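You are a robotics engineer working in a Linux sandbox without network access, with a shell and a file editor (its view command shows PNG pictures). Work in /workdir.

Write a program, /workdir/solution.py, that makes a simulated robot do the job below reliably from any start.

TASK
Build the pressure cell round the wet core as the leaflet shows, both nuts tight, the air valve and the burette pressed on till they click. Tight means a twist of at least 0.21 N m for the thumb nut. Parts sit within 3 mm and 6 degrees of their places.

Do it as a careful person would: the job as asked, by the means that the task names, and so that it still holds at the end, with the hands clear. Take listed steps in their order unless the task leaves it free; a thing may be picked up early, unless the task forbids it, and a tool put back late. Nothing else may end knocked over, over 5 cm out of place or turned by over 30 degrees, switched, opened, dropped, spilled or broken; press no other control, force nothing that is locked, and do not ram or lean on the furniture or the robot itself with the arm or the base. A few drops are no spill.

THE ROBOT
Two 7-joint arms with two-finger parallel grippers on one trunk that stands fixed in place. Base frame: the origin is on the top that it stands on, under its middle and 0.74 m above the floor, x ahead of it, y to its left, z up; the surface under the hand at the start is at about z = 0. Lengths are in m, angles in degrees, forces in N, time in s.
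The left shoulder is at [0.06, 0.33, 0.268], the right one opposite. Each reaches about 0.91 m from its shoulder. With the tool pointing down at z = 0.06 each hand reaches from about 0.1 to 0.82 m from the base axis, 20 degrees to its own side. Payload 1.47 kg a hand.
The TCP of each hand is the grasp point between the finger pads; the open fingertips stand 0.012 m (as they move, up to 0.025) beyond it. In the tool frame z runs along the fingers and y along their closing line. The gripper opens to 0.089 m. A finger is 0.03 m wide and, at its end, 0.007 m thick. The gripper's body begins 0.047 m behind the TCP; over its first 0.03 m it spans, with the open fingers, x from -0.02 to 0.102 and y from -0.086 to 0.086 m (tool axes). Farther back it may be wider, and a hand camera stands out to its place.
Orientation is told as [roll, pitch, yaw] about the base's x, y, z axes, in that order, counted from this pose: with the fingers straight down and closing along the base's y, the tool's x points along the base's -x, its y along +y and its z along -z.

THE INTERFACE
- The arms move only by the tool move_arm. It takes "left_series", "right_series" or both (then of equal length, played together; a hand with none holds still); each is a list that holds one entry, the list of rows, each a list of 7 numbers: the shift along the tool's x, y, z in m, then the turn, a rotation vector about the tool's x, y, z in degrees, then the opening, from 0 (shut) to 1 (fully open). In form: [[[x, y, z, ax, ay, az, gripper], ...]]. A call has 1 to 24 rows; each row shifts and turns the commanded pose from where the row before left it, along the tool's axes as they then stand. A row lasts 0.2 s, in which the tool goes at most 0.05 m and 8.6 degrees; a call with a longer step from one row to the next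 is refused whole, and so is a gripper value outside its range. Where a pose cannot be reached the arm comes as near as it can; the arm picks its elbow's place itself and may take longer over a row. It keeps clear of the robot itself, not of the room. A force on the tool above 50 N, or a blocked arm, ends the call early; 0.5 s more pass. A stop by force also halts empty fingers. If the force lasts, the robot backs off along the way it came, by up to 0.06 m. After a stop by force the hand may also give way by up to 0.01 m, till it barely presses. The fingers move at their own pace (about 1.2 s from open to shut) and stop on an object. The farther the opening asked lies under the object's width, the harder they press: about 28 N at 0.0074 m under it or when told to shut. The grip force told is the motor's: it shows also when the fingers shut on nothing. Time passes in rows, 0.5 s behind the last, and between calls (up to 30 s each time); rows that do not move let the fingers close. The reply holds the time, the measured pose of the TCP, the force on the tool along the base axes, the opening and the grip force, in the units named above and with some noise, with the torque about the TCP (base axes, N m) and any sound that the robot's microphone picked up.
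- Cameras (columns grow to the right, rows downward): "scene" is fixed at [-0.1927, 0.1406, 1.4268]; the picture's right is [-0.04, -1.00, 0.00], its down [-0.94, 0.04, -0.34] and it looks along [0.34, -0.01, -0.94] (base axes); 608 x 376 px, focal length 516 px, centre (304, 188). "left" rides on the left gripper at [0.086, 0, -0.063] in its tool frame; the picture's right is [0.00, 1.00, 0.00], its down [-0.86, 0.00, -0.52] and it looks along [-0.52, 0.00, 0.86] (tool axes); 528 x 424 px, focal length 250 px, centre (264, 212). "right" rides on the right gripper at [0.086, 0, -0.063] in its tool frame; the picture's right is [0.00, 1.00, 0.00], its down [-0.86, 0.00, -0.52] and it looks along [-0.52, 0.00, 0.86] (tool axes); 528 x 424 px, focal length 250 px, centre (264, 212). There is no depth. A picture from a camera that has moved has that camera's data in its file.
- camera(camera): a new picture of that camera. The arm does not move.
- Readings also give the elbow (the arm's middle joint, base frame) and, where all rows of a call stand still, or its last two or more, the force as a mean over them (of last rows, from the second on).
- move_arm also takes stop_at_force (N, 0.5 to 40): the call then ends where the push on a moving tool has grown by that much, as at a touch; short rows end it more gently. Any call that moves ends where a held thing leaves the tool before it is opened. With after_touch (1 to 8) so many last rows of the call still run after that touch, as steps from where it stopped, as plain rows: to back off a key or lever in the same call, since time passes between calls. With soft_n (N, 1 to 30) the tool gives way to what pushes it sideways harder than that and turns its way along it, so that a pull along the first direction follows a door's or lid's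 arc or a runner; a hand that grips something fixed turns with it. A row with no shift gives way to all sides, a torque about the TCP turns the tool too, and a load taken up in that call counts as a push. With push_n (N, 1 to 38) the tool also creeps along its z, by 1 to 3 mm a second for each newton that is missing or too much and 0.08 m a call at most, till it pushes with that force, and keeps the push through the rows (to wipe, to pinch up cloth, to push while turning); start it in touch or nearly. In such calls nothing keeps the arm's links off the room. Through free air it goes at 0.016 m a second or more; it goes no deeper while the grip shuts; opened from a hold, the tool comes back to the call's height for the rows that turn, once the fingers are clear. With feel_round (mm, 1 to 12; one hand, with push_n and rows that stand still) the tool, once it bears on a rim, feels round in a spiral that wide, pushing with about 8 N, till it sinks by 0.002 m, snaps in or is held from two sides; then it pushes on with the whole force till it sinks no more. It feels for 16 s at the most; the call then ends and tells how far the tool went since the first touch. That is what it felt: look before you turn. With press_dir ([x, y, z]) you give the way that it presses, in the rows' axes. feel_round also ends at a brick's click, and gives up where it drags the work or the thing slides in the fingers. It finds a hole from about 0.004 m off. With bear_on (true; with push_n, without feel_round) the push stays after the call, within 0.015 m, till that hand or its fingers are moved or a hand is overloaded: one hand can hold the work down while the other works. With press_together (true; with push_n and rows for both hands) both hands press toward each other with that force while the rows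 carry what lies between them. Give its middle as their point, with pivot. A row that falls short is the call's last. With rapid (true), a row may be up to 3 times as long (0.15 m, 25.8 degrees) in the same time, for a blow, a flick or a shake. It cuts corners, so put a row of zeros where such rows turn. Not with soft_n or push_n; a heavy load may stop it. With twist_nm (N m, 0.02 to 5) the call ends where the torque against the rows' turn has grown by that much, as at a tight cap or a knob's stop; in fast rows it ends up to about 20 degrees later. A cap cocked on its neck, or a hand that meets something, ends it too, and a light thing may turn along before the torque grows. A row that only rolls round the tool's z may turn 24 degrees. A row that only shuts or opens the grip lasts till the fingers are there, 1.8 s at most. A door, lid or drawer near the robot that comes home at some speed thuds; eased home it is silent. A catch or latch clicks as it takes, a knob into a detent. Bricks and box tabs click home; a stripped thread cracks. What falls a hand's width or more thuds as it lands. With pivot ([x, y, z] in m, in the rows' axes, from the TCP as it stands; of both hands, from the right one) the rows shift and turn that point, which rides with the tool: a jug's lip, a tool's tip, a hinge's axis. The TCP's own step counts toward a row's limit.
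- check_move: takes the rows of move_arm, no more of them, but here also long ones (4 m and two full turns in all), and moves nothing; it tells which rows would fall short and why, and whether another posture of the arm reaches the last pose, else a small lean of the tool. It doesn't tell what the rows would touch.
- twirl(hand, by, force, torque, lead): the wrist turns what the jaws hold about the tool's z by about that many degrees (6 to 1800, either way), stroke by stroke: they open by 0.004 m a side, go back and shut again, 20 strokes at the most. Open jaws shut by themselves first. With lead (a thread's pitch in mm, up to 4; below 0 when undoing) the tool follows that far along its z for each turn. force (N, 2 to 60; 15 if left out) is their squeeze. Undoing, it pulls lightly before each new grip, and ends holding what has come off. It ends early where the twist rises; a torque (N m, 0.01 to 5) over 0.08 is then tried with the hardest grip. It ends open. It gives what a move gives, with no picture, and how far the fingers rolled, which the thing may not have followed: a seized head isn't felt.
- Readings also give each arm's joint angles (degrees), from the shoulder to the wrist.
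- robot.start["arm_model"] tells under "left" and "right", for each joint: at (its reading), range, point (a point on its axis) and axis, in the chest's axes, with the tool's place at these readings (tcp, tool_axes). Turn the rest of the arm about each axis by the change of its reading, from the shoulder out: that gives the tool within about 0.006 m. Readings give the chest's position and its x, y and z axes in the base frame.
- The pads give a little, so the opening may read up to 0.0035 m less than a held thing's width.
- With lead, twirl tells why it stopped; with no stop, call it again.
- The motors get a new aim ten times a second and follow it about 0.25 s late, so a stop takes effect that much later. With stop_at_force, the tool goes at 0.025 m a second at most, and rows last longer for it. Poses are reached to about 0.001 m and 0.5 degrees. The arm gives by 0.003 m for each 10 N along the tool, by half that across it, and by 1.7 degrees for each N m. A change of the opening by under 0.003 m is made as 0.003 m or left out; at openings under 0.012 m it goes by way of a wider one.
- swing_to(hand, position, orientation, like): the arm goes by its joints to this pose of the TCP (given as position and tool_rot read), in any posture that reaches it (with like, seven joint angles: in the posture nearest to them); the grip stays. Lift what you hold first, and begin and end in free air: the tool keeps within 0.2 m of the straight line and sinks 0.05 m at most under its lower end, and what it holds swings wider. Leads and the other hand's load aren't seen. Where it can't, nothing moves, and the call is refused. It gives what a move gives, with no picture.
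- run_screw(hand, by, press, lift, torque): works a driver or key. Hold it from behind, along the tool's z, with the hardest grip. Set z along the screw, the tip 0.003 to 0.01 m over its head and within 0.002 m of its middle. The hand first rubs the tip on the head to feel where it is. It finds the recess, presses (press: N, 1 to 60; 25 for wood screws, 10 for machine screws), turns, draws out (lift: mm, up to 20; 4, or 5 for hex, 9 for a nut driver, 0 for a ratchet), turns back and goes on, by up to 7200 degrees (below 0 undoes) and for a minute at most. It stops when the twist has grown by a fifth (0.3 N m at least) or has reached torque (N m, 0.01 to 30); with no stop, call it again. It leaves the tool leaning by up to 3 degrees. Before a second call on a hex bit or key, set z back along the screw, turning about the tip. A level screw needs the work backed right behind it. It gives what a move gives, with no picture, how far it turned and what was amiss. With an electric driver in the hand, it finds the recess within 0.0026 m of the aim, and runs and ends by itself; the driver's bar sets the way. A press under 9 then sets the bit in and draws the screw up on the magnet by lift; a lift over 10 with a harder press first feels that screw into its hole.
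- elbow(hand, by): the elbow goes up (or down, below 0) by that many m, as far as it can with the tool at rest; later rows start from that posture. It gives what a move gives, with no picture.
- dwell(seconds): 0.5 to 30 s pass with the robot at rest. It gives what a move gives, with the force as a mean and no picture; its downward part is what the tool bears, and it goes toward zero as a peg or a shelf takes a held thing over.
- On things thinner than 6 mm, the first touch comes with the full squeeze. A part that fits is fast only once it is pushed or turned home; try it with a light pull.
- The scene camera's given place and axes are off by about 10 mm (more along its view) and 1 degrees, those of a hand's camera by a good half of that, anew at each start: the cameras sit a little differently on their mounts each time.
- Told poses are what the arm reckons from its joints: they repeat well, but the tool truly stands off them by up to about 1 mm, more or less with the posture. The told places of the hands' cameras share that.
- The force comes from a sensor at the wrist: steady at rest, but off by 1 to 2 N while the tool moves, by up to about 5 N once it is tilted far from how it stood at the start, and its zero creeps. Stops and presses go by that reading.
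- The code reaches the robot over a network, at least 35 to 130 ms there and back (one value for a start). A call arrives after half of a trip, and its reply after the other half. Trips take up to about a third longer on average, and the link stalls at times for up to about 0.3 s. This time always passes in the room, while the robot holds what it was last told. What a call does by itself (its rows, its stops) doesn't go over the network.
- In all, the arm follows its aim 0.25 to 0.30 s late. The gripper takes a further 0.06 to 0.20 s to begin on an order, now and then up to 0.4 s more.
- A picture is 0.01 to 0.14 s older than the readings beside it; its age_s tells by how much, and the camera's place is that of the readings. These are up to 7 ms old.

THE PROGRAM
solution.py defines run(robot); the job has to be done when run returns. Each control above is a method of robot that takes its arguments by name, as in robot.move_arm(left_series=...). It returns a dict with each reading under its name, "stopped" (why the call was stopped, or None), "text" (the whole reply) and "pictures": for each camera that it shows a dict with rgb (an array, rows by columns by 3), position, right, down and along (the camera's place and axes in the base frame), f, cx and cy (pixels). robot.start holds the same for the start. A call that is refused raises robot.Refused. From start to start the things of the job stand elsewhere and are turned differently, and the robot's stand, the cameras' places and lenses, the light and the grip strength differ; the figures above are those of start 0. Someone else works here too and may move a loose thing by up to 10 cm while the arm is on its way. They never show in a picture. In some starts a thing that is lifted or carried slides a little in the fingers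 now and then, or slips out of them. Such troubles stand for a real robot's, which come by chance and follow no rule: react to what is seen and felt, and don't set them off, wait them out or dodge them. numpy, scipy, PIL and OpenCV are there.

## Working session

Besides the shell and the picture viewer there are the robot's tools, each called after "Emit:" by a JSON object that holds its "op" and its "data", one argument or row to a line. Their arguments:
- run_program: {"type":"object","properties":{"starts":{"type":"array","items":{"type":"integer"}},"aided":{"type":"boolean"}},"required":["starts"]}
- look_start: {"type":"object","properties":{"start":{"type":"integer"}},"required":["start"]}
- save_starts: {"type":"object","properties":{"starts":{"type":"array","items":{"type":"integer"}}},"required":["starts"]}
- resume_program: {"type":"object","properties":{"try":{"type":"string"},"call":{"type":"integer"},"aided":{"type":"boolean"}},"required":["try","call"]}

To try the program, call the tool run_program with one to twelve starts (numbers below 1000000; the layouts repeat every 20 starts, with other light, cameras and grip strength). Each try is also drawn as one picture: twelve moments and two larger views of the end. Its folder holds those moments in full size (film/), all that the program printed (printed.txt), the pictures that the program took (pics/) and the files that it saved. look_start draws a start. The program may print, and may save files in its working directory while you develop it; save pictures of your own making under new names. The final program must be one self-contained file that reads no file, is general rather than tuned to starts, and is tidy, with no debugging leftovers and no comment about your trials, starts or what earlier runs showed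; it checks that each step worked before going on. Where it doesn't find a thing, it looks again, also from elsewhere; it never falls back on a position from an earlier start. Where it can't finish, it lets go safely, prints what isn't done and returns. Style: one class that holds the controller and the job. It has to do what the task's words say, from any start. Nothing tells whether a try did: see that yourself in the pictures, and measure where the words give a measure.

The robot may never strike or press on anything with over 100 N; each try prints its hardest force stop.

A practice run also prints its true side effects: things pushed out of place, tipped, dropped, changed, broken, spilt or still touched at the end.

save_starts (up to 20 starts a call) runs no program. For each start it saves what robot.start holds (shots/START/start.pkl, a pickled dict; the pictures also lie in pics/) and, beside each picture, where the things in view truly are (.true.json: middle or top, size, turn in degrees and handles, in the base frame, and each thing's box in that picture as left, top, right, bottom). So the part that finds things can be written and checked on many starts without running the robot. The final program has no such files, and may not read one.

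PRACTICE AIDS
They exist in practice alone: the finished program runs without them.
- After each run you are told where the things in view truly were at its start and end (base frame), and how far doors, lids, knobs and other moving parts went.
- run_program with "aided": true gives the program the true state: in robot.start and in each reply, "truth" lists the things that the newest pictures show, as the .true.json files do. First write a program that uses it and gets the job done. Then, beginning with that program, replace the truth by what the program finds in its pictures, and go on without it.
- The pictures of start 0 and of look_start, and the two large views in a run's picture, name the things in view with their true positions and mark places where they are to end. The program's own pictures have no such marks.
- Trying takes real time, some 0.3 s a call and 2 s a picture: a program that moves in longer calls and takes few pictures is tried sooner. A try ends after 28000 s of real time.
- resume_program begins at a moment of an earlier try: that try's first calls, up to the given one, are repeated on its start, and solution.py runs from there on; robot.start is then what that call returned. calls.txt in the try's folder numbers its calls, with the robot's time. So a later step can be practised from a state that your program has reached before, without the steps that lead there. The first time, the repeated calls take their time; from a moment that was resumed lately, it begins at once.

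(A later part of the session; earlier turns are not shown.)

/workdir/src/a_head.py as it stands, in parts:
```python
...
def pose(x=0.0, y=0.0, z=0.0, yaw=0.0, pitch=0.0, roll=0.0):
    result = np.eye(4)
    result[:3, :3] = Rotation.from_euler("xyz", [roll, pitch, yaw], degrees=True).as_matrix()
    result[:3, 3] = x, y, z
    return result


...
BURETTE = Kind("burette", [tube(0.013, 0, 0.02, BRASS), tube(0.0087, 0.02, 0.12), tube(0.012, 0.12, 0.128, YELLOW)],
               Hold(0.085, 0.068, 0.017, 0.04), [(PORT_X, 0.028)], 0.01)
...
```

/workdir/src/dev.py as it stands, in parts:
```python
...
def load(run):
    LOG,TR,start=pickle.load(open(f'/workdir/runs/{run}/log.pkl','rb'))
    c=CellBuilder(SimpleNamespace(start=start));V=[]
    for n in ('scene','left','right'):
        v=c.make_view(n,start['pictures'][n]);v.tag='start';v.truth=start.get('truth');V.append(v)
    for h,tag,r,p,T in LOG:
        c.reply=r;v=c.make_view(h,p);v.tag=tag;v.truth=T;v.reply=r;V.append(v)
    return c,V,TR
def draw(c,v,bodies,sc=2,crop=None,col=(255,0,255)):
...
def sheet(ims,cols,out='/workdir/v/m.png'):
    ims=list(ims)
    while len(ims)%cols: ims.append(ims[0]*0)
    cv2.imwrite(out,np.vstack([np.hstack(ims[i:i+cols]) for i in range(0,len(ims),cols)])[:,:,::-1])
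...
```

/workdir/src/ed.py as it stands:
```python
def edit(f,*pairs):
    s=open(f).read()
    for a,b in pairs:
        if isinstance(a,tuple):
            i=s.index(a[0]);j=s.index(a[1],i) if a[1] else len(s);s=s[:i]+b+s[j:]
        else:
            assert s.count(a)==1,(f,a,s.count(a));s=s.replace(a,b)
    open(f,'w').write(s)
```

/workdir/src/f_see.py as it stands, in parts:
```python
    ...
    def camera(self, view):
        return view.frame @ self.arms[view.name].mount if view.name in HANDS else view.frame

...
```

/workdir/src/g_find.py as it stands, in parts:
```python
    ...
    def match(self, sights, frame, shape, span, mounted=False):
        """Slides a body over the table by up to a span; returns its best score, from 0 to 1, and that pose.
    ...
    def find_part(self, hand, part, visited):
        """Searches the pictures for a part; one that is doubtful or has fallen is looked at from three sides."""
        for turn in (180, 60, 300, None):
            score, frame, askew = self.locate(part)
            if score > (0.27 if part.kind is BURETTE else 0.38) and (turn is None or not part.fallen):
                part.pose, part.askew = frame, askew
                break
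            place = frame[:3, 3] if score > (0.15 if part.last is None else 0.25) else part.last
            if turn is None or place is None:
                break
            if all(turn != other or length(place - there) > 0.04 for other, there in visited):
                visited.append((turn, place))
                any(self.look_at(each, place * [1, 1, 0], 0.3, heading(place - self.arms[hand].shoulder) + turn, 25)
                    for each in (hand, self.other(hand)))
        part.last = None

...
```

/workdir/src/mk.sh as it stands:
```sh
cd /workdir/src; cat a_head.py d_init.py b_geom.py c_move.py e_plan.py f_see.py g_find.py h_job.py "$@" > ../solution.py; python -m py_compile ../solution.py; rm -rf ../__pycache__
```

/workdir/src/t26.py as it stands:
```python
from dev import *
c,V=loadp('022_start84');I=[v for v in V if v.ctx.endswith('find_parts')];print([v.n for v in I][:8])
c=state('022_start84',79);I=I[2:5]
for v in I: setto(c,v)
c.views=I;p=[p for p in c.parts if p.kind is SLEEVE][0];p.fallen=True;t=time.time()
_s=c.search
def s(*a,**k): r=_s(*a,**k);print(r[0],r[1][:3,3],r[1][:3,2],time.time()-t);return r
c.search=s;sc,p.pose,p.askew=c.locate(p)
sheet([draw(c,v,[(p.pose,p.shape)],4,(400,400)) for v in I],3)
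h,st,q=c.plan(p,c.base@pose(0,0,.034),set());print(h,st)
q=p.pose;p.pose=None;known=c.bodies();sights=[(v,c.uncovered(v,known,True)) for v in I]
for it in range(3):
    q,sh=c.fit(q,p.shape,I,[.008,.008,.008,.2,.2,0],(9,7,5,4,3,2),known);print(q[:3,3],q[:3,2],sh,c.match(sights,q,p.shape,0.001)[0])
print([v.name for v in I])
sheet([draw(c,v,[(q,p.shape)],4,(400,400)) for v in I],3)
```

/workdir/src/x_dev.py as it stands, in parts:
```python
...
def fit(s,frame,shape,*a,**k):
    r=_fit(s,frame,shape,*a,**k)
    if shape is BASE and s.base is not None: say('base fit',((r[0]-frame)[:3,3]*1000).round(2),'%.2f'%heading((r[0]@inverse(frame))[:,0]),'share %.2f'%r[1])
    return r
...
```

View /workdir/v/m.png

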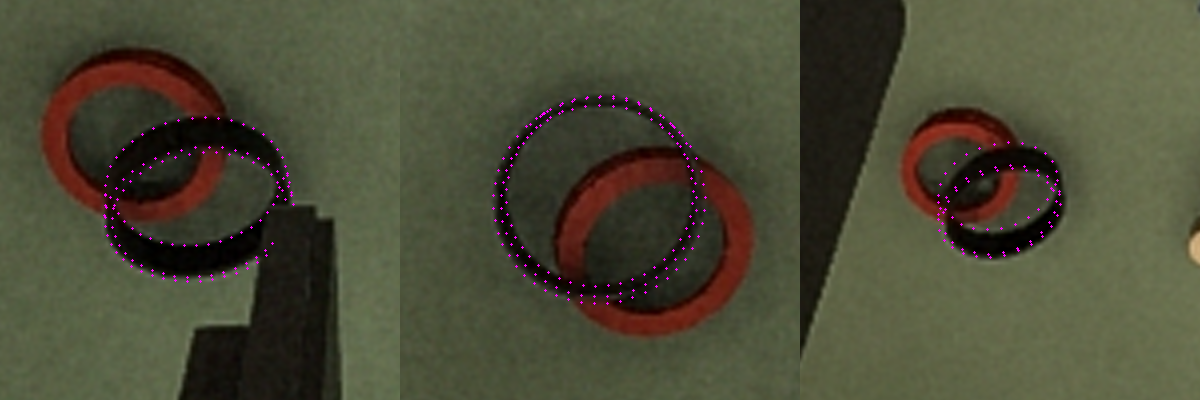

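```bash
cd /workdir/src; cat >> t26.py <<'E'
R=[];t=time.time()
for pitch in (0,12,25):
  for yaw in range(0,360,60) if pitch else (0,):
    for z in (0.007,0.017,0.027):
        f=c.match(sights,pose(0.62,0.298,z,yaw,pitch)@pose(z=-0.007),p.shape,0.012);g,sh=c.fit(f[1],p.shape,I,[.008,.008,.008,.2,.2,0],(9,7,5,4,3,2),known);m=c.match(sights,g,p.shape,0.001)[0];R.append((m*sh**.5,m,sh,f[0],g))
R.sort(key=first,reverse=True);print(time.time()-t)
for r in R[:40:5]: print(np.round(r[:4],2),r[4][:3,3],r[4][:3,2])
sheet([draw(c,v,[(R[0][4],p.shape)],4,(400,400)) for v in I],3);print([c.camera(v)[:3,3] for v in I])
E
python t26.py | tail -10
```

```text
2.4142231941223145
[0.33 0.38 0.76 0.22] [0.6194 0.2969 0.0126] [-0.1604  0.2162  0.9631]
[0.33 0.37 0.77 0.3 ] [0.6193 0.2969 0.0127] [-0.1645  0.2191  0.9617]
[0.32 0.37 0.74 0.21] [0.6191 0.297  0.013 ] [-0.1482  0.2067  0.9671]
[0.32 0.38 0.72 0.22] [0.6192 0.2968 0.0127] [-0.207   0.2292  0.9511]
[0.32 0.36 0.76 0.33] [0.6193 0.2967 0.0127] [-0.1932  0.2363  0.9523]
[0.24 0.32 0.56 0.24] [0.6182 0.2988 0.0095] [ 0.0046 -0.0485  0.9988]
[0.22 0.27 0.63 0.21] [0.622  0.2981 0.0057] [-0.3269  0.0404  0.9442]
[0.19 0.26 0.52 0.2 ] [0.6155 0.2974 0.0062] [0.2158 0.0671 0.9741]
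[array([0.5346, 0.1289, 0.2988]), array([0.5704, 0.4051, 0.2994]), array([ 0.3864, -0.0113,  0.4596])]
```

View /workdir/v/m.png

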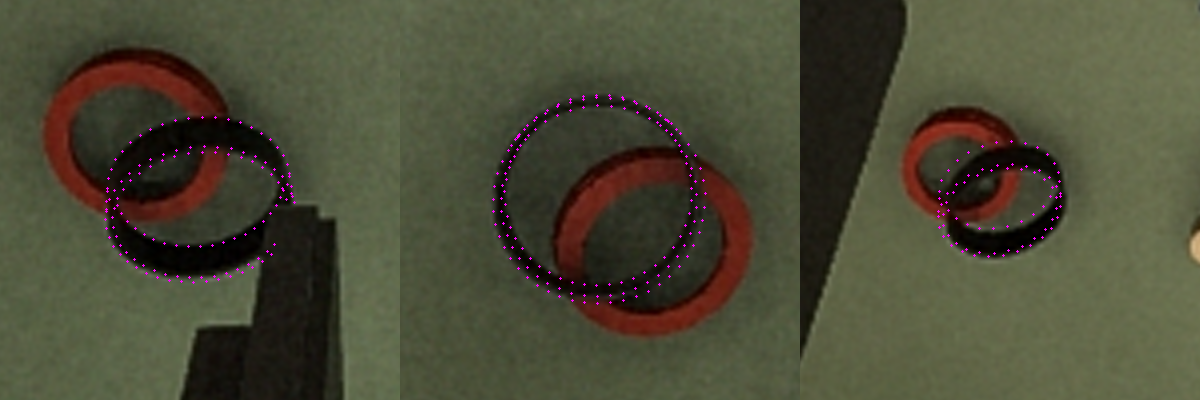

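```bash
cd /workdir/src; python - <<'E'
from ed import edit
edit('g_find.py',("score > (0.27 if part.kind is BURETTE else 0.38) and","score > (0.27 if part.fallen or part.kind is BURETTE else 0.38) and"))
E
sh mk.sh x_dev.py
```

```text
(no output)
```

Emit:
{"op": "run_program", "data": {
  "starts": [82,83,84,104,105,108,112,114,116,117,118,109],
  "aided": true
}}

```text
start 82: the program ran to its end; ended at 918 s after 391 calls; force stops 0; side effects: none; picture: runs/024_start82/film.png
truly, at the start (base frame, m): porous disc middle [0.301, 0.246, 0.006], turned 24.0 degrees; seal sleeve middle [0.597, 0.45, 0.008], turned 9.0 degrees; wet core middle [0.471, 0.091, 0.025], turned -107.0 degrees; seal collar middle [0.758, 0.221, 0.007], turned -161.0 degrees; cell head middle [0.403, 0.43, 0.018], turned -47.0 degrees; spacer middle [0.345, 0.013, 0.005], turned -178.0 degrees; air valve middle [0.578, 0.203, 0.011], turned 104.0 degrees; burette middle [0.186, -0.015, 0.064], turned 168.0 degrees; thumb nut middle [0.395, 0.323, 0.008], turned 140.0 degrees; thumb nut middle [0.262, 0.095, 0.008], turned 126.0 degrees; leaflet middle [0.557, -0.091, 0.133], turned -139.0 degrees
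truly, at the end (base frame, m): seal sleeve middle [0.413, 0.18, 0.042], turned -36.0 degrees; wet core middle [0.413, 0.18, 0.066], turned -108.0 degrees; seal collar middle [0.413, 0.18, 0.089], turned 108.0 degrees; cell head middle [0.414, 0.179, 0.113], turned -135.0 degrees; spacer middle [0.381, 0.146, 0.112], turned -87.0 degrees; spacer middle [0.447, 0.213, 0.112], turned -98.0 degrees; air valve middle [0.68, 0.608, 0.011], turned -119.0 degrees; burette middle [0.186, -0.015, 0.064], turned 168.0 degrees; thumb nut middle [0.38, 0.147, 0.125], turned -155.0 degrees; thumb nut middle [0.447, 0.214, 0.125], turned 167.0 degrees
Stopped: no hand can take the air valve where it is. Not done: fit the air valve, fit the burette.
END cpu=63 wall=1899

start 83: the program ran to its end; ended at 1602 s after 789 calls; force stops 0; side effects: none; picture: runs/024_start83/film.png
truly, at the start (base frame, m): porous disc middle [0.521, 0.175, 0.006], turned -171.0 degrees; seal sleeve middle [0.64, 0.466, 0.008], turned -92.0 degrees; wet core middle [0.666, 0.29, 0.025], turned -166.0 degrees; seal collar middle [0.369, 0.422, 0.007], turned -128.0 degrees; cell head middle [0.257, 0.238, 0.018], turned -136.0 degrees; spacer middle [0.468, 0.101, 0.005], turned -148.0 degrees; spacer middle [0.262, -0.127, 0.005], turned -174.0 degrees; air valve middle [0.297, -0.069, 0.011], turned -25.0 degrees; burette middle [0.26, 0.052, 0.064], turned 150.0 degrees; thumb nut middle [0.129, 0.023, 0.008], turned -175.0 degrees; thumb nut middle [0.372, 0.01, 0.008], turned 176.0 degrees; leaflet middle [0.574, -0.074, 0.133], turned -139.0 degrees
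truly, at the end (base frame, m): seal sleeve middle [0.415, 0.181, 0.042], turned 168.0 degrees; wet core middle [0.415, 0.181, 0.066], turned 141.0 degrees; seal collar middle [0.415, 0.181, 0.089], turned -179.0 degrees; cell head middle [0.414, 0.18, 0.114], turned -135.0 degrees; air valve middle [0.414, 0.18, 0.145], turned -124.0 degrees; burette middle [0.339, 0.106, 0.092], turned 149.0 degrees; thumb nut middle [0.447, 0.214, 0.126], turned -42.0 degrees; thumb nut middle [0.38, 0.147, 0.126], turned 167.0 degrees
END cpu=93 wall=3546

start 84: the program ran to its end; ended at 1095 s after 511 calls; force stops 0; side effects: none; picture: runs/024_start84/film.png
truly, at the start (base frame, m): porous disc middle [0.516, 0.135, 0.006], turned 149.0 degrees; seal sleeve middle [0.693, 0.478, 0.008], turned -83.0 degrees; wet core middle [0.359, 0.475, 0.025], turned 47.0 degrees; seal collar middle [0.635, 0.281, 0.007], turned -16.0 degrees; cell head middle [0.491, 0.338, 0.018], turned 34.0 degrees; spacer middle [0.115, -0.021, 0.005], turned 53.0 degrees; spacer middle [0.215, -0.222, 0.005], turned 38.0 degrees; air valve middle [0.44, 0.049, 0.011], turned 108.0 degrees; burette middle [0.294, -0.023, 0.064], turned 109.0 degrees; thumb nut middle [0.384, -0.011, 0.008], turned -81.0 degrees; thumb nut middle [0.313, 0.188, 0.008], turned 31.0 degrees; leaflet middle [0.634, 0.01, 0.133], turned -134.0 degrees
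truly, at the end (base frame, m): seal sleeve middle [0.413, 0.18, 0.042], turned 146.0 degrees; wet core middle [0.413, 0.18, 0.066], turned -12.0 degrees; seal collar middle [0.413, 0.18, 0.089], turned -1.0 degrees; cell head middle [0.414, 0.18, 0.113], turned -135.0 degrees; spacer middle [0.38, 0.146, 0.112], turned 129.0 degrees; air valve middle [0.414, 0.179, 0.144], turned -31.0 degrees; burette middle [0.339, 0.106, 0.092], turned -177.0 degrees; thumb nut middle [0.38, 0.147, 0.125], turned 36.0 degrees; thumb nut middle [0.447, 0.214, 0.125], turned 145.0 degrees
END cpu=62 wall=2488

start 104: the program ran to its end; ended at 947 s after 403 calls; force stops 0; side effects: none; picture: runs/024_start104/film.png
truly, at the start (base frame, m): porous disc middle [0.516, 0.135, 0.006], turned 149.0 degrees; seal sleeve middle [0.693, 0.478, 0.008], turned -83.0 degrees; wet core middle [0.359, 0.475, 0.025], turned 47.0 degrees; seal collar middle [0.635, 0.281, 0.007], turned -16.0 degrees; cell head middle [0.491, 0.338, 0.018], turned 34.0 degrees; spacer middle [0.115, -0.021, 0.005], turned 53.0 degrees; spacer middle [0.215, -0.222, 0.005], turned 38.0 degrees; air valve middle [0.44, 0.049, 0.011], turned 108.0 degrees; burette middle [0.294, -0.023, 0.064], turned 109.0 degrees; thumb nut middle [0.384, -0.011, 0.008], turned -81.0 degrees; thumb nut middle [0.313, 0.188, 0.008], turned 31.0 degrees; leaflet middle [0.634, 0.01, 0.133], turned -134.0 degrees
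truly, at the end (base frame, m): seal sleeve middle [0.412, 0.179, 0.042], turned -161.0 degrees; wet core middle [0.412, 0.179, 0.066], turned -6.0 degrees; seal collar middle [0.411, 0.179, 0.089], turned -61.0 degrees; cell head middle [0.413, 0.181, 0.113], turned 45.0 degrees; spacer middle [0.38, 0.147, 0.112], turned 23.0 degrees; air valve middle [0.414, 0.181, 0.144], turned 48.0 degrees; burette middle [0.339, 0.106, 0.092], turned 79.0 degrees; thumb nut middle [0.38, 0.147, 0.125], turned -38.0 degrees; thumb nut middle [0.447, 0.214, 0.125], turned 126.0 degrees
END cpu=44 wall=2063

start 105: the program ran to its end; ended at 896 s after 399 calls; force stops 0; side effects: none; picture: runs/024_start105/film.png
truly, at the start (base frame, m): porous disc middle [0.371, -0.009, 0.006], turned 172.0 degrees; seal sleeve middle [0.452, 0.37, 0.008], turned -153.0 degrees; wet core middle [0.491, 0.144, 0.025], turned -4.0 degrees; seal collar middle [0.555, 0.258, 0.007], turned 9.0 degrees; cell head middle [0.348, 0.304, 0.018], turned 148.0 degrees; spacer middle [0.158, -0.205, 0.005], turned -20.0 degrees; spacer middle [0.142, 0.062, 0.005], turned -15.0 degrees; air valve middle [0.116, 0.212, 0.011], turned -23.0 degrees; burette middle [0.127, -0.045, 0.064], turned 154.0 degrees; thumb nut middle [0.07, -0.108, 0.008], turned -174.0 degrees; thumb nut middle [0.053, -0.181, 0.008], turned 138.0 degrees; leaflet middle [0.625, -0.035, 0.133], turned -133.0 degrees
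truly, at the end (base frame, m): seal sleeve middle [0.343, 0.109, 0.042], turned 145.0 degrees; wet core middle [0.343, 0.109, 0.066], turned -4.0 degrees; seal collar middle [0.342, 0.109, 0.089], turned -34.0 degrees; cell head middle [0.343, 0.109, 0.113], turned 45.0 degrees; spacer middle [0.31, 0.076, 0.112], turned 74.0 degrees; air valve middle [0.343, 0.109, 0.144], turned -129.0 degrees; burette middle [0.269, 0.035, 0.092], turned 124.0 degrees; thumb nut middle [0.31, 0.076, 0.125], turned -57.0 degrees; thumb nut middle [0.376, 0.143, 0.125], turned -54.0 degrees
END cpu=42 wall=1918

start 108: the program ran to its end; ended at 1144 s after 512 calls; force stops 0; side effects: none; picture: runs/024_start108/film.png
truly, at the start (base frame, m): porous disc middle [0.454, 0.097, 0.006], turned -50.0 degrees; seal sleeve middle [0.42, 0.379, 0.008], turned -133.0 degrees; wet core middle [0.562, 0.283, 0.025], turned 16.0 degrees; seal collar middle [0.23, 0.338, 0.007], turned 157.0 degrees; cell head middle [0.216, 0.134, 0.018], turned -109.0 degrees; spacer middle [0.136, -0.042, 0.005], turned 29.0 degrees; spacer middle [0.117, -0.128, 0.005], turned -154.0 degrees; air valve middle [0.385, 0.191, 0.011], turned -45.0 degrees; burette middle [0.066, -0.097, 0.064], turned 127.0 degrees; thumb nut middle [0.269, -0.147, 0.008], turned -61.0 degrees; thumb nut middle [0.341, -0.069, 0.008], turned 14.0 degrees; leaflet middle [0.541, -0.107, 0.133], turned -136.0 degrees
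truly, at the end (base frame, m): seal sleeve middle [0.344, 0.109, 0.042], turned 153.0 degrees; wet core middle [0.344, 0.109, 0.066], turned 2.0 degrees; seal collar middle [0.345, 0.11, 0.089], turned 113.0 degrees; cell head middle [0.343, 0.109, 0.113], turned -135.0 degrees; spacer middle [0.377, 0.144, 0.112], turned 69.0 degrees; spacer middle [0.31, 0.076, 0.112], turned -142.0 degrees; air valve middle [0.344, 0.109, 0.144], turned -140.0 degrees; burette middle [0.269, 0.035, 0.092], turned 67.0 degrees; thumb nut middle [0.376, 0.143, 0.125], turned 27.0 degrees; thumb nut middle [0.31, 0.076, 0.125], turned 147.0 degrees
END cpu=56 wall=2517

start 112: the program ran to its end; ended at 1142 s after 504 calls; force stops 0; side effects: none; picture: runs/024_start112/film.png
truly, at the start (base frame, m): porous disc middle [0.6, 0.433, 0.006], turned 139.0 degrees; seal sleeve middle [0.67, 0.239, 0.008], turned -166.0 degrees; wet core middle [0.443, 0.056, 0.025], turned 11.0 degrees; seal collar middle [0.533, 0.137, 0.007], turned 24.0 degrees; cell head middle [0.41, 0.357, 0.018], turned -94.0 degrees; spacer middle [0.248, 0.048, 0.005], turned 32.0 degrees; spacer middle [0.303, 0.157, 0.005], turned 146.0 degrees; air valve middle [0.184, -0.116, 0.011], turned -172.0 degrees; burette middle [0.264, -0.014, 0.064], turned 170.0 degrees; thumb nut middle [0.338, 0.196, 0.008], turned -31.0 degrees; thumb nut middle [0.313, -0.038, 0.008], turned 41.0 degrees; leaflet middle [0.531, -0.122, 0.133], turned -129.0 degrees
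truly, at the end (base frame, m): seal sleeve middle [0.415, 0.18, 0.042], turned 132.0 degrees; wet core middle [0.415, 0.179, 0.066], turned 41.0 degrees; seal collar middle [0.415, 0.179, 0.089], turned 5.0 degrees; cell head middle [0.414, 0.18, 0.113], turned -135.0 degrees; air valve middle [0.413, 0.178, 0.145], turned 59.0 degrees; burette middle [0.339, 0.106, 0.092], turned -145.0 degrees; thumb nut middle [0.447, 0.214, 0.125], turned 118.0 degrees; thumb nut middle [0.38, 0.147, 0.125], turned 145.0 degrees
END cpu=53 wall=2648

start 114: the program ran to its end; ended at 913 s after 426 calls; force stops 0; side effects: none; picture: runs/024_start114/film.png
truly, at the start (base frame, m): porous disc middle [0.33, -0.07, 0.006], turned -124.0 degrees; seal sleeve middle [0.232, 0.312, 0.008], turned -79.0 degrees; wet core middle [0.313, 0.448, 0.025], turned 39.0 degrees; seal collar middle [0.171, 0.193, 0.007], turned 41.0 degrees; cell head middle [0.117, -0.039, 0.018], turned 73.0 degrees; spacer middle [0.04, -0.153, 0.005], turned -127.0 degrees; spacer middle [0.283, 0.148, 0.005], turned 161.0 degrees; air valve middle [0.012, -0.208, 0.011], turned 89.0 degrees; burette middle [0.259, -0.204, 0.064], turned -163.0 degrees; thumb nut middle [0.285, -0.268, 0.008], turned -89.0 degrees; thumb nut middle [0.351, -0.179, 0.008], turned -64.0 degrees; leaflet middle [0.503, 0.019, 0.133], turned -95.0 degrees
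truly, at the end (base frame, m): seal sleeve middle [0.215, 0.07, 0.042], turned -58.0 degrees; wet core middle [0.215, 0.07, 0.066], turned -63.0 degrees; seal collar middle [0.215, 0.07, 0.089], turned 22.0 degrees; cell head middle [0.215, 0.07, 0.114], turned 90.0 degrees; spacer middle [0.215, 0.117, 0.113], turned 108.0 degrees; spacer middle [0.215, 0.023, 0.113], turned 53.0 degrees; air valve middle [0.216, 0.07, 0.145], turned 4.0 degrees; burette middle [0.215, -0.035, 0.092], turned 152.0 degrees; thumb nut middle [0.215, 0.023, 0.126], turned 157.0 degrees; thumb nut middle [0.215, 0.117, 0.126], turned -41.0 degrees
END cpu=43 wall=1949

start 116: the program ran to its end; ended at 1144 s after 546 calls; force stops 0; side effects: none; picture: runs/024_start116/film.png
truly, at the start (base frame, m): porous disc middle [0.129, 0.516, 0.006], turned -167.0 degrees; seal sleeve middle [0.351, 0.389, 0.008], turned 86.0 degrees; wet core middle [0.315, 0.233, 0.025], turned 152.0 degrees; seal collar middle [0.112, 0.231, 0.007], turned 66.0 degrees; cell head middle [0.091, 0.087, 0.018], turned -82.0 degrees; spacer middle [0.02, 0.208, 0.005], turned -63.0 degrees; spacer middle [0.365, 0.086, 0.005], turned -94.0 degrees; air valve middle [0.277, 0.109, 0.011], turned 7.0 degrees; burette middle [0.234, -0.173, 0.064], turned 155.0 degrees; thumb nut middle [0.312, -0.002, 0.008], turned 169.0 degrees; thumb nut middle [0.091, -0.007, 0.008], turned 99.0 degrees; leaflet middle [0.521, 0.004, 0.133], turned -87.0 degrees
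truly, at the end (base frame, m): seal sleeve middle [0.215, 0.119, 0.042], turned 9.0 degrees; wet core middle [0.215, 0.119, 0.066], turned 121.0 degrees; seal collar middle [0.215, 0.118, 0.089], turned 17.0 degrees; cell head middle [0.215, 0.12, 0.114], turned -90.0 degrees; spacer middle [0.216, 0.167, 0.113], turned 7.0 degrees; spacer middle [0.215, 0.072, 0.113], turned -112.0 degrees; air valve middle [0.215, 0.12, 0.144], turned 23.0 degrees; burette middle [0.215, 0.015, 0.092], turned 110.0 degrees; thumb nut middle [0.215, 0.073, 0.126], turned 109.0 degrees; thumb nut middle [0.215, 0.167, 0.126], turned 92.0 degrees
END cpu=53 wall=2560

start 117: the program ran to its end; ended at 1117 s after 529 calls; force stops 0; side effects: none; picture: runs/024_start117/film.png
truly, at the start (base frame, m): porous disc middle [0.246, 0.392, 0.006], turned 81.0 degrees; seal sleeve middle [0.559, 0.309, 0.008], turned -36.0 degrees; wet core middle [0.31, 0.463, 0.025], turned -43.0 degrees; seal collar middle [0.22, 0.194, 0.007], turned -94.0 degrees; cell head middle [0.002, 0.197, 0.018], turned -103.0 degrees; spacer middle [0.329, -0.218, 0.005], turned -8.0 degrees; spacer middle [0.218, -0.03, 0.005], turned 45.0 degrees; air valve middle [0.275, -0.051, 0.011], turned 109.0 degrees; burette middle [0.061, -0.052, 0.064], turned 134.0 degrees; thumb nut middle [0.113, 0.129, 0.008], turned 60.0 degrees; thumb nut middle [0.186, -0.276, 0.008], turned 51.0 degrees; leaflet middle [0.525, -0.07, 0.133], turned -135.0 degrees
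truly, at the end (base frame, m): seal sleeve middle [0.273, 0.109, 0.042], turned -65.0 degrees; wet core middle [0.273, 0.108, 0.066], turned -162.0 degrees; seal collar middle [0.273, 0.108, 0.089], turned -111.0 degrees; cell head middle [0.272, 0.109, 0.113], turned -135.0 degrees; spacer middle [0.306, 0.142, 0.112], turned 117.0 degrees; spacer middle [0.239, 0.076, 0.112], turned -23.0 degrees; air valve middle [0.271, 0.111, 0.145], turned -39.0 degrees; burette middle [0.198, 0.035, 0.092], turned 104.0 degrees; thumb nut middle [0.239, 0.076, 0.125], turned 152.0 degrees; thumb nut middle [0.305, 0.143, 0.125], turned -4.0 degrees
END cpu=57 wall=2536

start 118: the program ran to its end; ended at 331 s after 232 calls; force stops 0; side effects: none; picture: runs/024_start118/film.png
truly, at the start (base frame, m): porous disc middle [0.388, 0.414, 0.006], turned -11.0 degrees; seal sleeve middle [0.604, 0.294, 0.008], turned 143.0 degrees; wet core middle [0.28, 0.385, 0.025], turned -45.0 degrees; seal collar middle [0.516, 0.244, 0.007], turned -106.0 degrees; cell head middle [0.22, 0.27, 0.018], turned 61.0 degrees; spacer middle [0.193, 0.01, 0.005], turned 119.0 degrees; air valve middle [0.431, 0.179, 0.011], turned -148.0 degrees; burette middle [0.247, -0.016, 0.064], turned 169.0 degrees; thumb nut middle [0.269, -0.213, 0.008], turned -180.0 degrees; thumb nut middle [0.156, 0.074, 0.008], turned -95.0 degrees; leaflet middle [0.527, -0.03, 0.133], turned -143.0 degrees
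truly, at the end (base frame, m): seal sleeve middle [0.344, 0.181, 0.042], turned 156.0 degrees; wet core middle [0.344, 0.181, 0.066], turned -31.0 degrees; seal collar middle [0.344, 0.182, 0.089], turned -129.0 degrees; cell head middle [0.344, 0.181, 0.114], turned 45.0 degrees; spacer middle [0.075, -0.017, 0.005], turned -75.0 degrees; spacer middle [0.31, 0.148, 0.113], turned -172.0 degrees; air valve middle [0.431, 0.179, 0.011], turned -148.0 degrees; burette middle [0.247, -0.016, 0.064], turned 169.0 degrees; thumb nut middle [0.269, -0.213, 0.008], turned -180.0 degrees; thumb nut middle [0.156, 0.074, 0.008], turned -95.0 degrees
Stopped: no hand can take the spacer where it is. Not done: fit the spacer, fit the thumb nut, fit the thumb nut, tighten the thumb nuts, fit the air valve, fit the burette.
END cpu=49 wall=671

start 109: the program ran to its end; ended at 940 s after 424 calls; force stops 0; side effects: none; picture: runs/024_start109/film.png
truly, at the start (base frame, m): porous disc middle [0.48, 0.299, 0.006], turned -88.0 degrees; seal sleeve middle [0.572, 0.377, 0.008], turned -50.0 degrees; wet core middle [0.556, 0.243, 0.025], turned -163.0 degrees; seal collar middle [0.278, 0.392, 0.007], turned 29.0 degrees; cell head middle [0.351, 0.268, 0.018], turned -138.0 degrees; spacer middle [0.371, 0.05, 0.005], turned 29.0 degrees; spacer middle [0.538, 0.071, 0.005], turned 29.0 degrees; air valve middle [0.447, 0.068, 0.011], turned -58.0 degrees; burette middle [0.188, 0.042, 0.064], turned 116.0 degrees; thumb nut middle [0.243, 0.105, 0.008], turned 112.0 degrees; thumb nut middle [0.265, 0.043, 0.008], turned -21.0 degrees; leaflet middle [0.554, -0.123, 0.133], turned -136.0 degrees
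truly, at the end (base frame, m): seal sleeve middle [0.414, 0.181, 0.042], turned -96.0 degrees; wet core middle [0.414, 0.182, 0.066], turned -179.0 degrees; seal collar middle [0.413, 0.181, 0.089], turned -2.0 degrees; cell head middle [0.413, 0.181, 0.114], turned -135.0 degrees; spacer middle [0.38, 0.147, 0.113], turned 98.0 degrees; spacer middle [0.446, 0.214, 0.113], turned 45.0 degrees; air valve middle [0.412, 0.182, 0.145], turned 156.0 degrees; burette middle [0.339, 0.106, 0.092], turned 99.0 degrees; thumb nut middle [0.38, 0.147, 0.126], turned -16.0 degrees; thumb nut middle [0.447, 0.214, 0.126], turned -57.0 degrees
END cpu=48 wall=2070
```

```bash
cd /workdir/src; cat > t27.py <<'E'
import pickle,glob,sys,numpy as np
for d in sorted(glob.glob(f'/workdir/runs/{sys.argv[1]}*')):
    P=pickle.load(open(d+'/pics.pkl','rb'));last={}
    if d.endswith('82') and len(sys.argv)>2: print(P[-1]['truth'][:3])
    for p in P:
        for t in p['truth'] or []:
            if t['centre'][2]>0.03 and t['name']!='leaflet': last[t['name']]=t
    print(d[-3:],' '.join('%s:%s'%(n.split()[-1][:3],t.get('tilt')) for n,t in last.items()))
E
python t27.py 024 1; W=420 python an.py 024 | grep -v "^  [a-z]* #[0-9]* | feel[^;]*$" | cut -c1-440
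```

```text
104 bur:0 dis:0 sle:0 cor:0 col:0 hea:0 spa:0 nut:0 val:3
105 bur:0 dis:0 sle:0 cor:0 col:0 hea:0 spa:0 nut:0 val:1
108 bur:0 dis:0 sle:0 cor:0 col:0 hea:0 spa:0 nut:0 val:1
109 bur:0 dis:0 sle:0 cor:0 col:0 hea:0 spa:0 nut:0 val:3
112 bur:0 dis:0 sle:0 cor:0 col:0 hea:0 spa:0 nut:0 val:6
114 bur:0 dis:0 sle:0 cor:0 col:0 hea:0 spa:0 nut:0 val:1
116 bur:0 dis:0 sle:0 cor:0 col:0 hea:0 spa:0 nut:0 val:1
117 bur:0 dis:0 sle:0 cor:0 col:0 hea:0 spa:0 nut:0 val:7
118 bur:0 dis:0 sle:0 cor:0 col:0 hea:0 spa:0
[{'name': 'porous disc', 'centre': [0.414, 0.18, 0.035], 'size': [0.053, 0.053, 0.011], 'yaw': 7.0, 'tilt': 0, 'foot_top_z': [0.03, 0.041]}, {'name': 'seal sleeve', 'centre': [0.413, 0.18, 0.042], 'size': [0.06, 0.06, 0.015], 'yaw': -36.0, 'tilt': 0, 'foot_top_z': [0.034, 0.049]}, {'name': 'wet core', 'centre': [0.413, 0.18, 0.066], 'size': [0.053, 0.053, 0.05], 'yaw': -108.0, 'tilt': 0, 'foot_top_z': [0.041, 0.091]}]
t82 bur:0 dis:0 sle:0 cor:0 col:0 hea:0 spa:0 nut:0
t83 bur:0 dis:0 sle:0 cor:0 col:0 hea:0 spa:0 nut:0 val:1
t84 bur:0 dis:0 sle:0 cor:0 col:0 hea:0 spa:0 nut:0 val:1
== 024_start104
  sleeve #69 | slid31[0.7, -0.5, -1.4]/-0.5
  spacer #190 | plan left,S(135,-15,0) ; feel -2.1 side [-0.62 -0.01]
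  tighten #264 | 1900 ; 1900 ; 240 ; 240 ; 240 ; 240 ; 162T ; 10T ; 21T ; 11T
  valve #338 | plan left,S(0,25,0) ; feel 4.6 side [-1.73 -0.03] ; feel 4.2 side [-1.54 0.36] ; snap18
  burette #375 | snap18
== 024_start105
  spacer #187 | plan left,S(210,-30,0) ; feel -1.5 side [-0.9 -1.52]
  nut #235 | plan right,S(315,-30,0) ; REFUSED swing_to {'hand': 'right', 'position': [0.13, -0.28, 0.33], 'orientation': [-6.43, -38.36, -53.62], 'l
  tighten #264 | 1900 ; 1900 ; 240 ; 240 ; 240 ; 170,it turns too hard, or the strokes slip, at about 0.26 N m) ; 1T ; 43T
  valve #326 | plan left,S(0,35,0) ; REFUSED swing_to {'hand': 'left', 'position': [0.28, 0.1, 0.24], 'orientation': [16.17, -39.8, 30.34], 'like': ; feel 4.7 side [ 1.32 -0.27] ; slid92[0.2, 0.0, -0.5]/-1.5 ; feel 4.7 side [ 0.94 -0.48] ; snap18
  burette #371 | snap18
== 024_start108
  disc #39 | thud ; LOSEdisc,0.4538 0.0979 0.2015 ; sdis0,No ; sdis0,No ; sdis0.19 ; sdis0.38 ; sdis0.13 ; sdis0.27 ; sdis0.14 ; sdis0.31 ; plan right,S(w0.053,low0.002,180,-45,0) ; plan right,S(195,0,0) ; slid34[1.0, 0.1, -0.6]/-1.0
  collar #151 | plan right,S(w0.013,low0.002,120,-15,0) ; plan right,S(255,0,0) ; feel 2.1 side [1.11 0.51]
  spacer #221 | plan right,S(195,-30,0) ; feel 9.3 side [-2.71 -0.34]
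  tighten #318 | 1900 ; 1900 ; 240 ; 240 ; 240 ; 200T ; 34T ; 2T
  valve #380 | plan left,S(w0.045,low0.0085,90,50,0) ; plan right,S(0,25,0) ; feel 5.3 side [0.1 0.33] ; feel 4.9 side [0.13 0.67] ; feel? 5.0 side [0.06 0.38] ; plan right,S(0,35,0) ; slid121[-0.6, -0.3, 3.0]/-2.9 ; feel 5.2 side [2.1 0.25] ; feel 4.3 side [-0.68 -1.05] ; snap24
  burette #484 | snap18
== 024_start109
  disc #39 | slid21[-0.6, -0.0, -0.2]/-1.4
  collar #113 | LOSEcollar,0.277 0.3919 0.  ; nopick ; scol0,No ; scol0,No ; scol0.37 ; scol0.37 ; scol0.42 ; scol0.43 ; scol0.44 ; scol0.47 ; plan right,S(w0.013,low0.002,105,-15,0) ; plan left,S(285,0,0) ; feel 0.2 side [0.3 0.14]
  head #178 | slid60[0.0, 0.1, 0.0]/0.0
  spacer #200 | plan right,S(135,15,0)
  tighten #295 | 1900 ; 1900 ; 240 ; 240 ; 116T ; 20T ; 172T ; 53T ; 9T ; 1T
  valve #369 | plan right,S(0,35,0) ; feel? 4.1 side [-0.18 0.94] ; snap12
  burette #397 | feel? 0.6 side [0.62 2.78] ; snap12
== 024_start112
  disc #39 | slid24[0.8, -0.0, -2.2]/1.6 ; feel? 0.8 side [-1.1 0.86]
  spacer #169 | plan left,S(240,-15,0) ; feel? -3.4 side [-0.68 -1.32]
  spacer #194 | plan left,S(135,-15,0) ; feel -1.6 side [ 0.32 -0.84]
  nut #219 | plan left,S(195,-30,0) ; feel -1.0 side [-3.11 -1.41]
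  nut #244 | plan right,S(315,-15,0) ; feel -0.7 side [ 1.96 -0.84]
  tighten #269 | 1900 ; 1900 ; 240 ; 240 ; 240 ; 200T ; 33T ; 1T
  valve #331 | plan left,S(180,40,0) ; plan left,S(0,25,0) ; feel 5.1 side [-0.04 -0.7 ] ; feel? 5.7 side [ 0.29 -1.35] ; slid101[-0.6, 0.0, -3.4]/2.2 ; feel 7.4 side [2.26 0.5 ] ; slid102[1.2, 0.0, 2.6]/0.6 ; plan left,S(0,40,0) ; feel? 5.0 side [ 0.08 -0.35] ; feel 4.7 side [ 0.13 -0.25] ; feel 4.9 side [-0.44 -0.46] ; plan left,S(0,50,0) ; slid116[1.5, -0.2, 0.6]/-2.7 ; slid117[-3.3, -0.2, 2.0]/-2.6 ; feel? 4.1 side [-2.94 -3.48
  burette #477 | snap18
== 024_start114
  disc #40 | slid21[1.2, 0.2, -2.6]/2.0
  sleeve #64 | plan right,S(w0.007,low0.002,105,-15,0) ; slid28[0.4, -0.1, -2.6]/-2.0 ; plan right,S(105,0,0) ; feel -0.5 side [-2.65 -0.23]
  spacer #188 | plan left,S(210,-15,0) ; slid61[-0.3, 0.1, -0.4]/-1.5 ; feel -2.4 side [-0.94 0.53]
  spacer #213 | plan right,S(60,15,0) ; feel -2.0 side [ 0.28 -0.34]
  tighten #291 | 1900 ; 1900 ; 240 ; 240 ; 125T ; 16T ; 1T ; 1T
  valve #353 | plan right,S(180,-25,0) ; slid95[1.6, 0.0, -2.7]/-0.9 ; snap12 ; pop ; slid97[0.9, 0.2, -1.1]/-1.9 ; snap18
  burette #397 | snap18
== 024_start116
  disc #39 | plan left,S(w0.053,low0.002,270,-15,0) ; slid21[0.6, -0.5, -2.0]/1.3 ; plan left,S(240,0,0)
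  sleeve #83 | slid33[0.3, -0.5, -1.2]/-1.2 ; feel 0.8 side [-0.84 -0.33]
  collar #132 | plan left,S(w0.013,low0.002,90,-30,0) ; plan left,S(90,0,0) ; feel 0.4 side [ 0.9 -1.47]
  spacer #223 | plan left,S(60,-30,0) ; feel 0.3 side [-1.55 2.61]
  nut #274 | plan left,S(165,-30,0) ; feel -0.1 side [-4.01 0.77]
  tighten #299 | 1900 ; 1900 ; 240 ; 240 ; 136T ; 50T ; 0T ; 16T
  valve #361 | plan left,S(w0.022,low0.002,180,40,0) ; plan left,S(0,45,0) ; feel 5.3 side [-0.19 -0.72] ; feel? 6.0 side [-2.83 -1.23] ; slid108[-0.6, 0.0, -0.3]/2.9 ; feel 6.7 side [-2.83 -1.15] ; plan left,S(0,45,0) ; feel? 5.5 side [ 0.07 -0.26] ; feel 5.8 side [-0.1 -0.52] ; feel 5.8 side [-0.32 -0.39] ; plan right,S(0,45,0) ; feel? 4.8 side [1.31 0.75] ; feel 4.5 side [-0.56 0.23] ; snap18
  burette #515 | snap18
== 024_start117
  disc #38 | plan left,S(w0.053,low0.002,180,-15,0) ; slid21[0.8, -0.4, -2.3]/1.1 ; plan left,S(165,0,0)
  head #157 | plan left,S(60,-30,0) ; feel? 0.2 side [2.29 0.64]
  spacer #211 | plan right,S(75,-30,0) ; slid68[0.1, 0.1, 0.1]/5.1 ; feel -3.3 side [-2.01 0.88]
  nut #262 | plan left,S(180,-30,0) ; thud ; FAILED travel ( ; LOSEnut, 0.317 -0.0136 0.264  ; snut0,No ; snut0,No ; snut0.48 ; snut0.49 ; snut0.64 ; snut0.58 ; snut0.68 ; snut0.52 ; plan left,S(0,45,0) ; slid89[-0.0, 0.0, 1.1]/-4.1 ; feel 1.7 side [0.38 1.02]
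  tighten #314 | 1900 ; 1900 ; 240 ; 240 ; 240 ; 200,it turns too hard, or the strokes slip, at about 0.24 N m) ; 44T ; 21T
  valve #376 | plan left,S(0,25,0) ; REFUSED swing_to {'hand': 'left', 'position': [0.28, 0.09, 0.23], 'orientation': [0.4, -65.0, 119.87], 'like': ; REFUSED swing_to {'hand': 'left', 'position': [0.28, 0.09, 0.23], 'orientation': [0.4, -65.0, 119.87], 'like': ; REFUSED swing_to {'hand': 'left', 'position': [0.47, -0.03, 0.25], 'orientation': [-49.37, 10.16, 145.0], 'lik ; FAILED travel ( ; REFUSED swing_to {'hand': 'left', 'positi
  burette #485 | plan right,S(120,-15,0) ; snap18
== 024_start118
  core #91 | plan left,S(180,-15,0) ; feel -0.2 side [-1.56 0.32]
  collar #116 | LOSEcollar,0.5023 0.2636 0.1437 ; scol0,No ; scol0,No ; scol0.38 ; scol0.37 ; scol0.39 ; scol0.42 ; scol0.41 ; scol0.44 ; plan left,S(285,0,0)
  head #160 | plan right,S(180,-15,0) ; LOSEhead,0.2194 0.2694 0.  ; nopick ; shea0,No ; shea0,No ; shea0.54 ; shea0.55 ; shea0.60 ; shea0.62 ; shea0.63 ; shea0.63 ; plan right,S(150,-30,0) ; feel 0.5 side [-0.15 1.3 ]
  spacer #205 | plan right,S(285,-30,0) ; feel -2.1 side [ 5.03 -0.76]
== 024_start82
  disc #39 | LOSEdisc,0.3011 0.246 0.1931 ; sdis0,No ; sdis0,No ; sdis0.61 ; sdis0.61 ; sdis0.67 ; sdis0.69 ; sdis0.69 ; sdis0.72 ; plan right,S(30,0,0)
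  collar #132 | thud ; LOSEcollar,0.735 0.2255 0.2026 ; scol0,No ; scol0,No ; scol0.35 ; scol0.35 ; scol0.4, ; scol0.43 ; scol0.43 ; scol0.46 ; plan left,S(285,0,0) ; feel? 0.4 side [-1.09 0.38]
  spacer #223 | plan left,S(120,-30,0) ; feel -2.1 side [-1.14 -2.54]
  tighten #296 | 1900 ; 1900 ; 240 ; 240 ; 240 ; 240 ; 54T ; 207T ; 10T ; 17T
  valve #370 | plan left,S(0,40,0) ; thud ; LOSEvalve,0.5761 0.2115 0.1982 ; sval0,No ; sval0,No ; sval0,No ; sval0.18 ; sval0,No ; sval0.17 ; sval0,No ; sval0.31
== 024_start83
  sleeve #64 | FAILED travel ( ; LOSEsleeve,0.4236 0.2163 0.209  ; ssle0,No ; ssle0,No ; ssle0.36 ; ssle0.40 ; ssle0.47 ; ssle0.54 ; ssle0.51 ; ssle0.50 ; plan left,S(285,0,0) ; feel -1.4 side [-0.04 -2.65]
  collar #136 | feel? 7.9 side [-1.18 -0.18] ; feel? 7.9 side [3.26 0.98] ; slid52[-0.8, 0.1, 2.4]/-1.5 ; slid53[-1.2, 0.7, -4.0]/-4.8 ; plan left,S(285,0,0) ; feel 1.2 side [0.9 0.18]
  nut #282 | thud ; FAILED travel ( ; LOSEnut,0.3788 0.0738 0.2169 ; snut0,No ; snut0,No ; snut0.46 ; snut0.40 ; snut0.59 ; snut0.60 ; snut0.69 ; snut0.68 ; plan right,S(315,0,0) ; feel -3.0 side [-0.69 0.22]
  nut #328 | thud ; FAILED travel ( ; LOSEnut,0.2004 0.1089 0.2401 ; snut0,No ; snut0,No ; snut0.65 ; snut0.61 ; FAILED look_at  ; snut0.65 ; snut0.67 ; REFUSED swing_to {'hand': 'right', 'position': [-0.2, 0.08, 0.22], 'orientation': [-0.15, -8.92, 27.4], 'like' ; FAILED travel ( ; FAILED look_at  ; snut0.69 ; snut0.71 ; plan left,S(0,15,0) ; plan left,S(0,35,0) ; feel 1.1 side [ 0.21 -0.56]
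  tighten #408 | 1900 ; 1900 ; 240 ; 240 ; 85T ; 44T ; 1T ; 1T
  valve #470 | plan left,S(0,35,0) ; feel 5.7 side [0.62 1.58] ; feel? 5.7 side [1.11 0.65] ; feel? 5.6 side [0.69 0.65] ; slid129[1.7, 0.4, 2.0]/-1.8 ; plan left,S(0,45,0) ; feel 5.6 side [1.49 1.17] ; feel 7.7 side [ 0.15 -0.12] ; feel 5.3 side [0.15 0.31] ; plan left,S(0,35,0) ; feel? 5.4 side [-1.74 2.24] ; feel 5.7 side [-1.83 1.84] ; feel 7.1 side [-1.22 1.75] ; plan left,S(0,25,0) ; feel 5.8 side [-0.47 1.34] ; feel? 5.3 sid
  burette #689 | slid169[-2.0, 0.0, 2.2]/-2.0 ; feel? 10.3 side [-0.35 -2. ] ; feel? 9.1 side [0.86 1.15] ; feel? 8.7 side [ 1.15 -0.29] ; slid172[1.6, -0.2, 0.6]/1.2 ; plan left,S(240,0,0) ; feel -0.0 side [ 0.12 -0.2 ] ; pop ; slid179[0.9, 0.2, -2.3]/1.1 ; feel 1.7 side [ 0.15 -0.56] ; pop ; slid180[2.4, 0.2, -0.5]/2.0 ; feel? 2.4 side [0.59 0.29] ; snap12
== 024_start84
  sleeve #63 | LOSEsleeve,0.6949 0.4766 0.  ; nopick ; ssle0,No ; ssle0,No ; ssle0.39 ; ssle0.37 ; ssle0.50 ; ssle0.51 ; ssle0.51 ; ssle0.52 ; plan left,S(300,0,0) ; thud ; FAILED travel ( ; LOSEsleeve,0.6236 0.3276 0.2464 ; ssle0,No ; ssle0,No ; ssle0.41 ; ssle0.40 ; ssle0.52 ; ssle0.51 ; ssle0.51 ; ssle0.54 ; plan left,S(300,0,0) ; feel -0.6 side [-0.48 -2.71]
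  spacer #200 | plan left,S(165,-15,0)
  spacer #224 | plan left,S(180,-15,0) ; slid76[0.6, -0.2, 1.9]/-2.0 ; feel -2.2 side [1.25 2.11]
  tighten #294 | 1900 ; 1900 ; 240 ; 240 ; 240 ; 174,it turns too hard, or the strokes slip, at about 0.24 N m) ; 1T ; 1T
  valve #356 | plan left,S(0,25,0) ; feel? 5.0 side [-0.8 -1.33] ; feel 5.3 side [-0.4 -1.53] ; feel? 6.1 side [-0.01 -0.88] ; plan left,S(0,25,0) ; feel? 5.2 side [ 0.27 -1.63] ; feel 5.0 side [ 0.18 -0.98] ; feel 6.1 side [ 0.33 -1.39] ; plan right,S(0,25,0) ; feel 4.5 side [-0.46 0.65] ; snap18
  burette #483 | snap18
```

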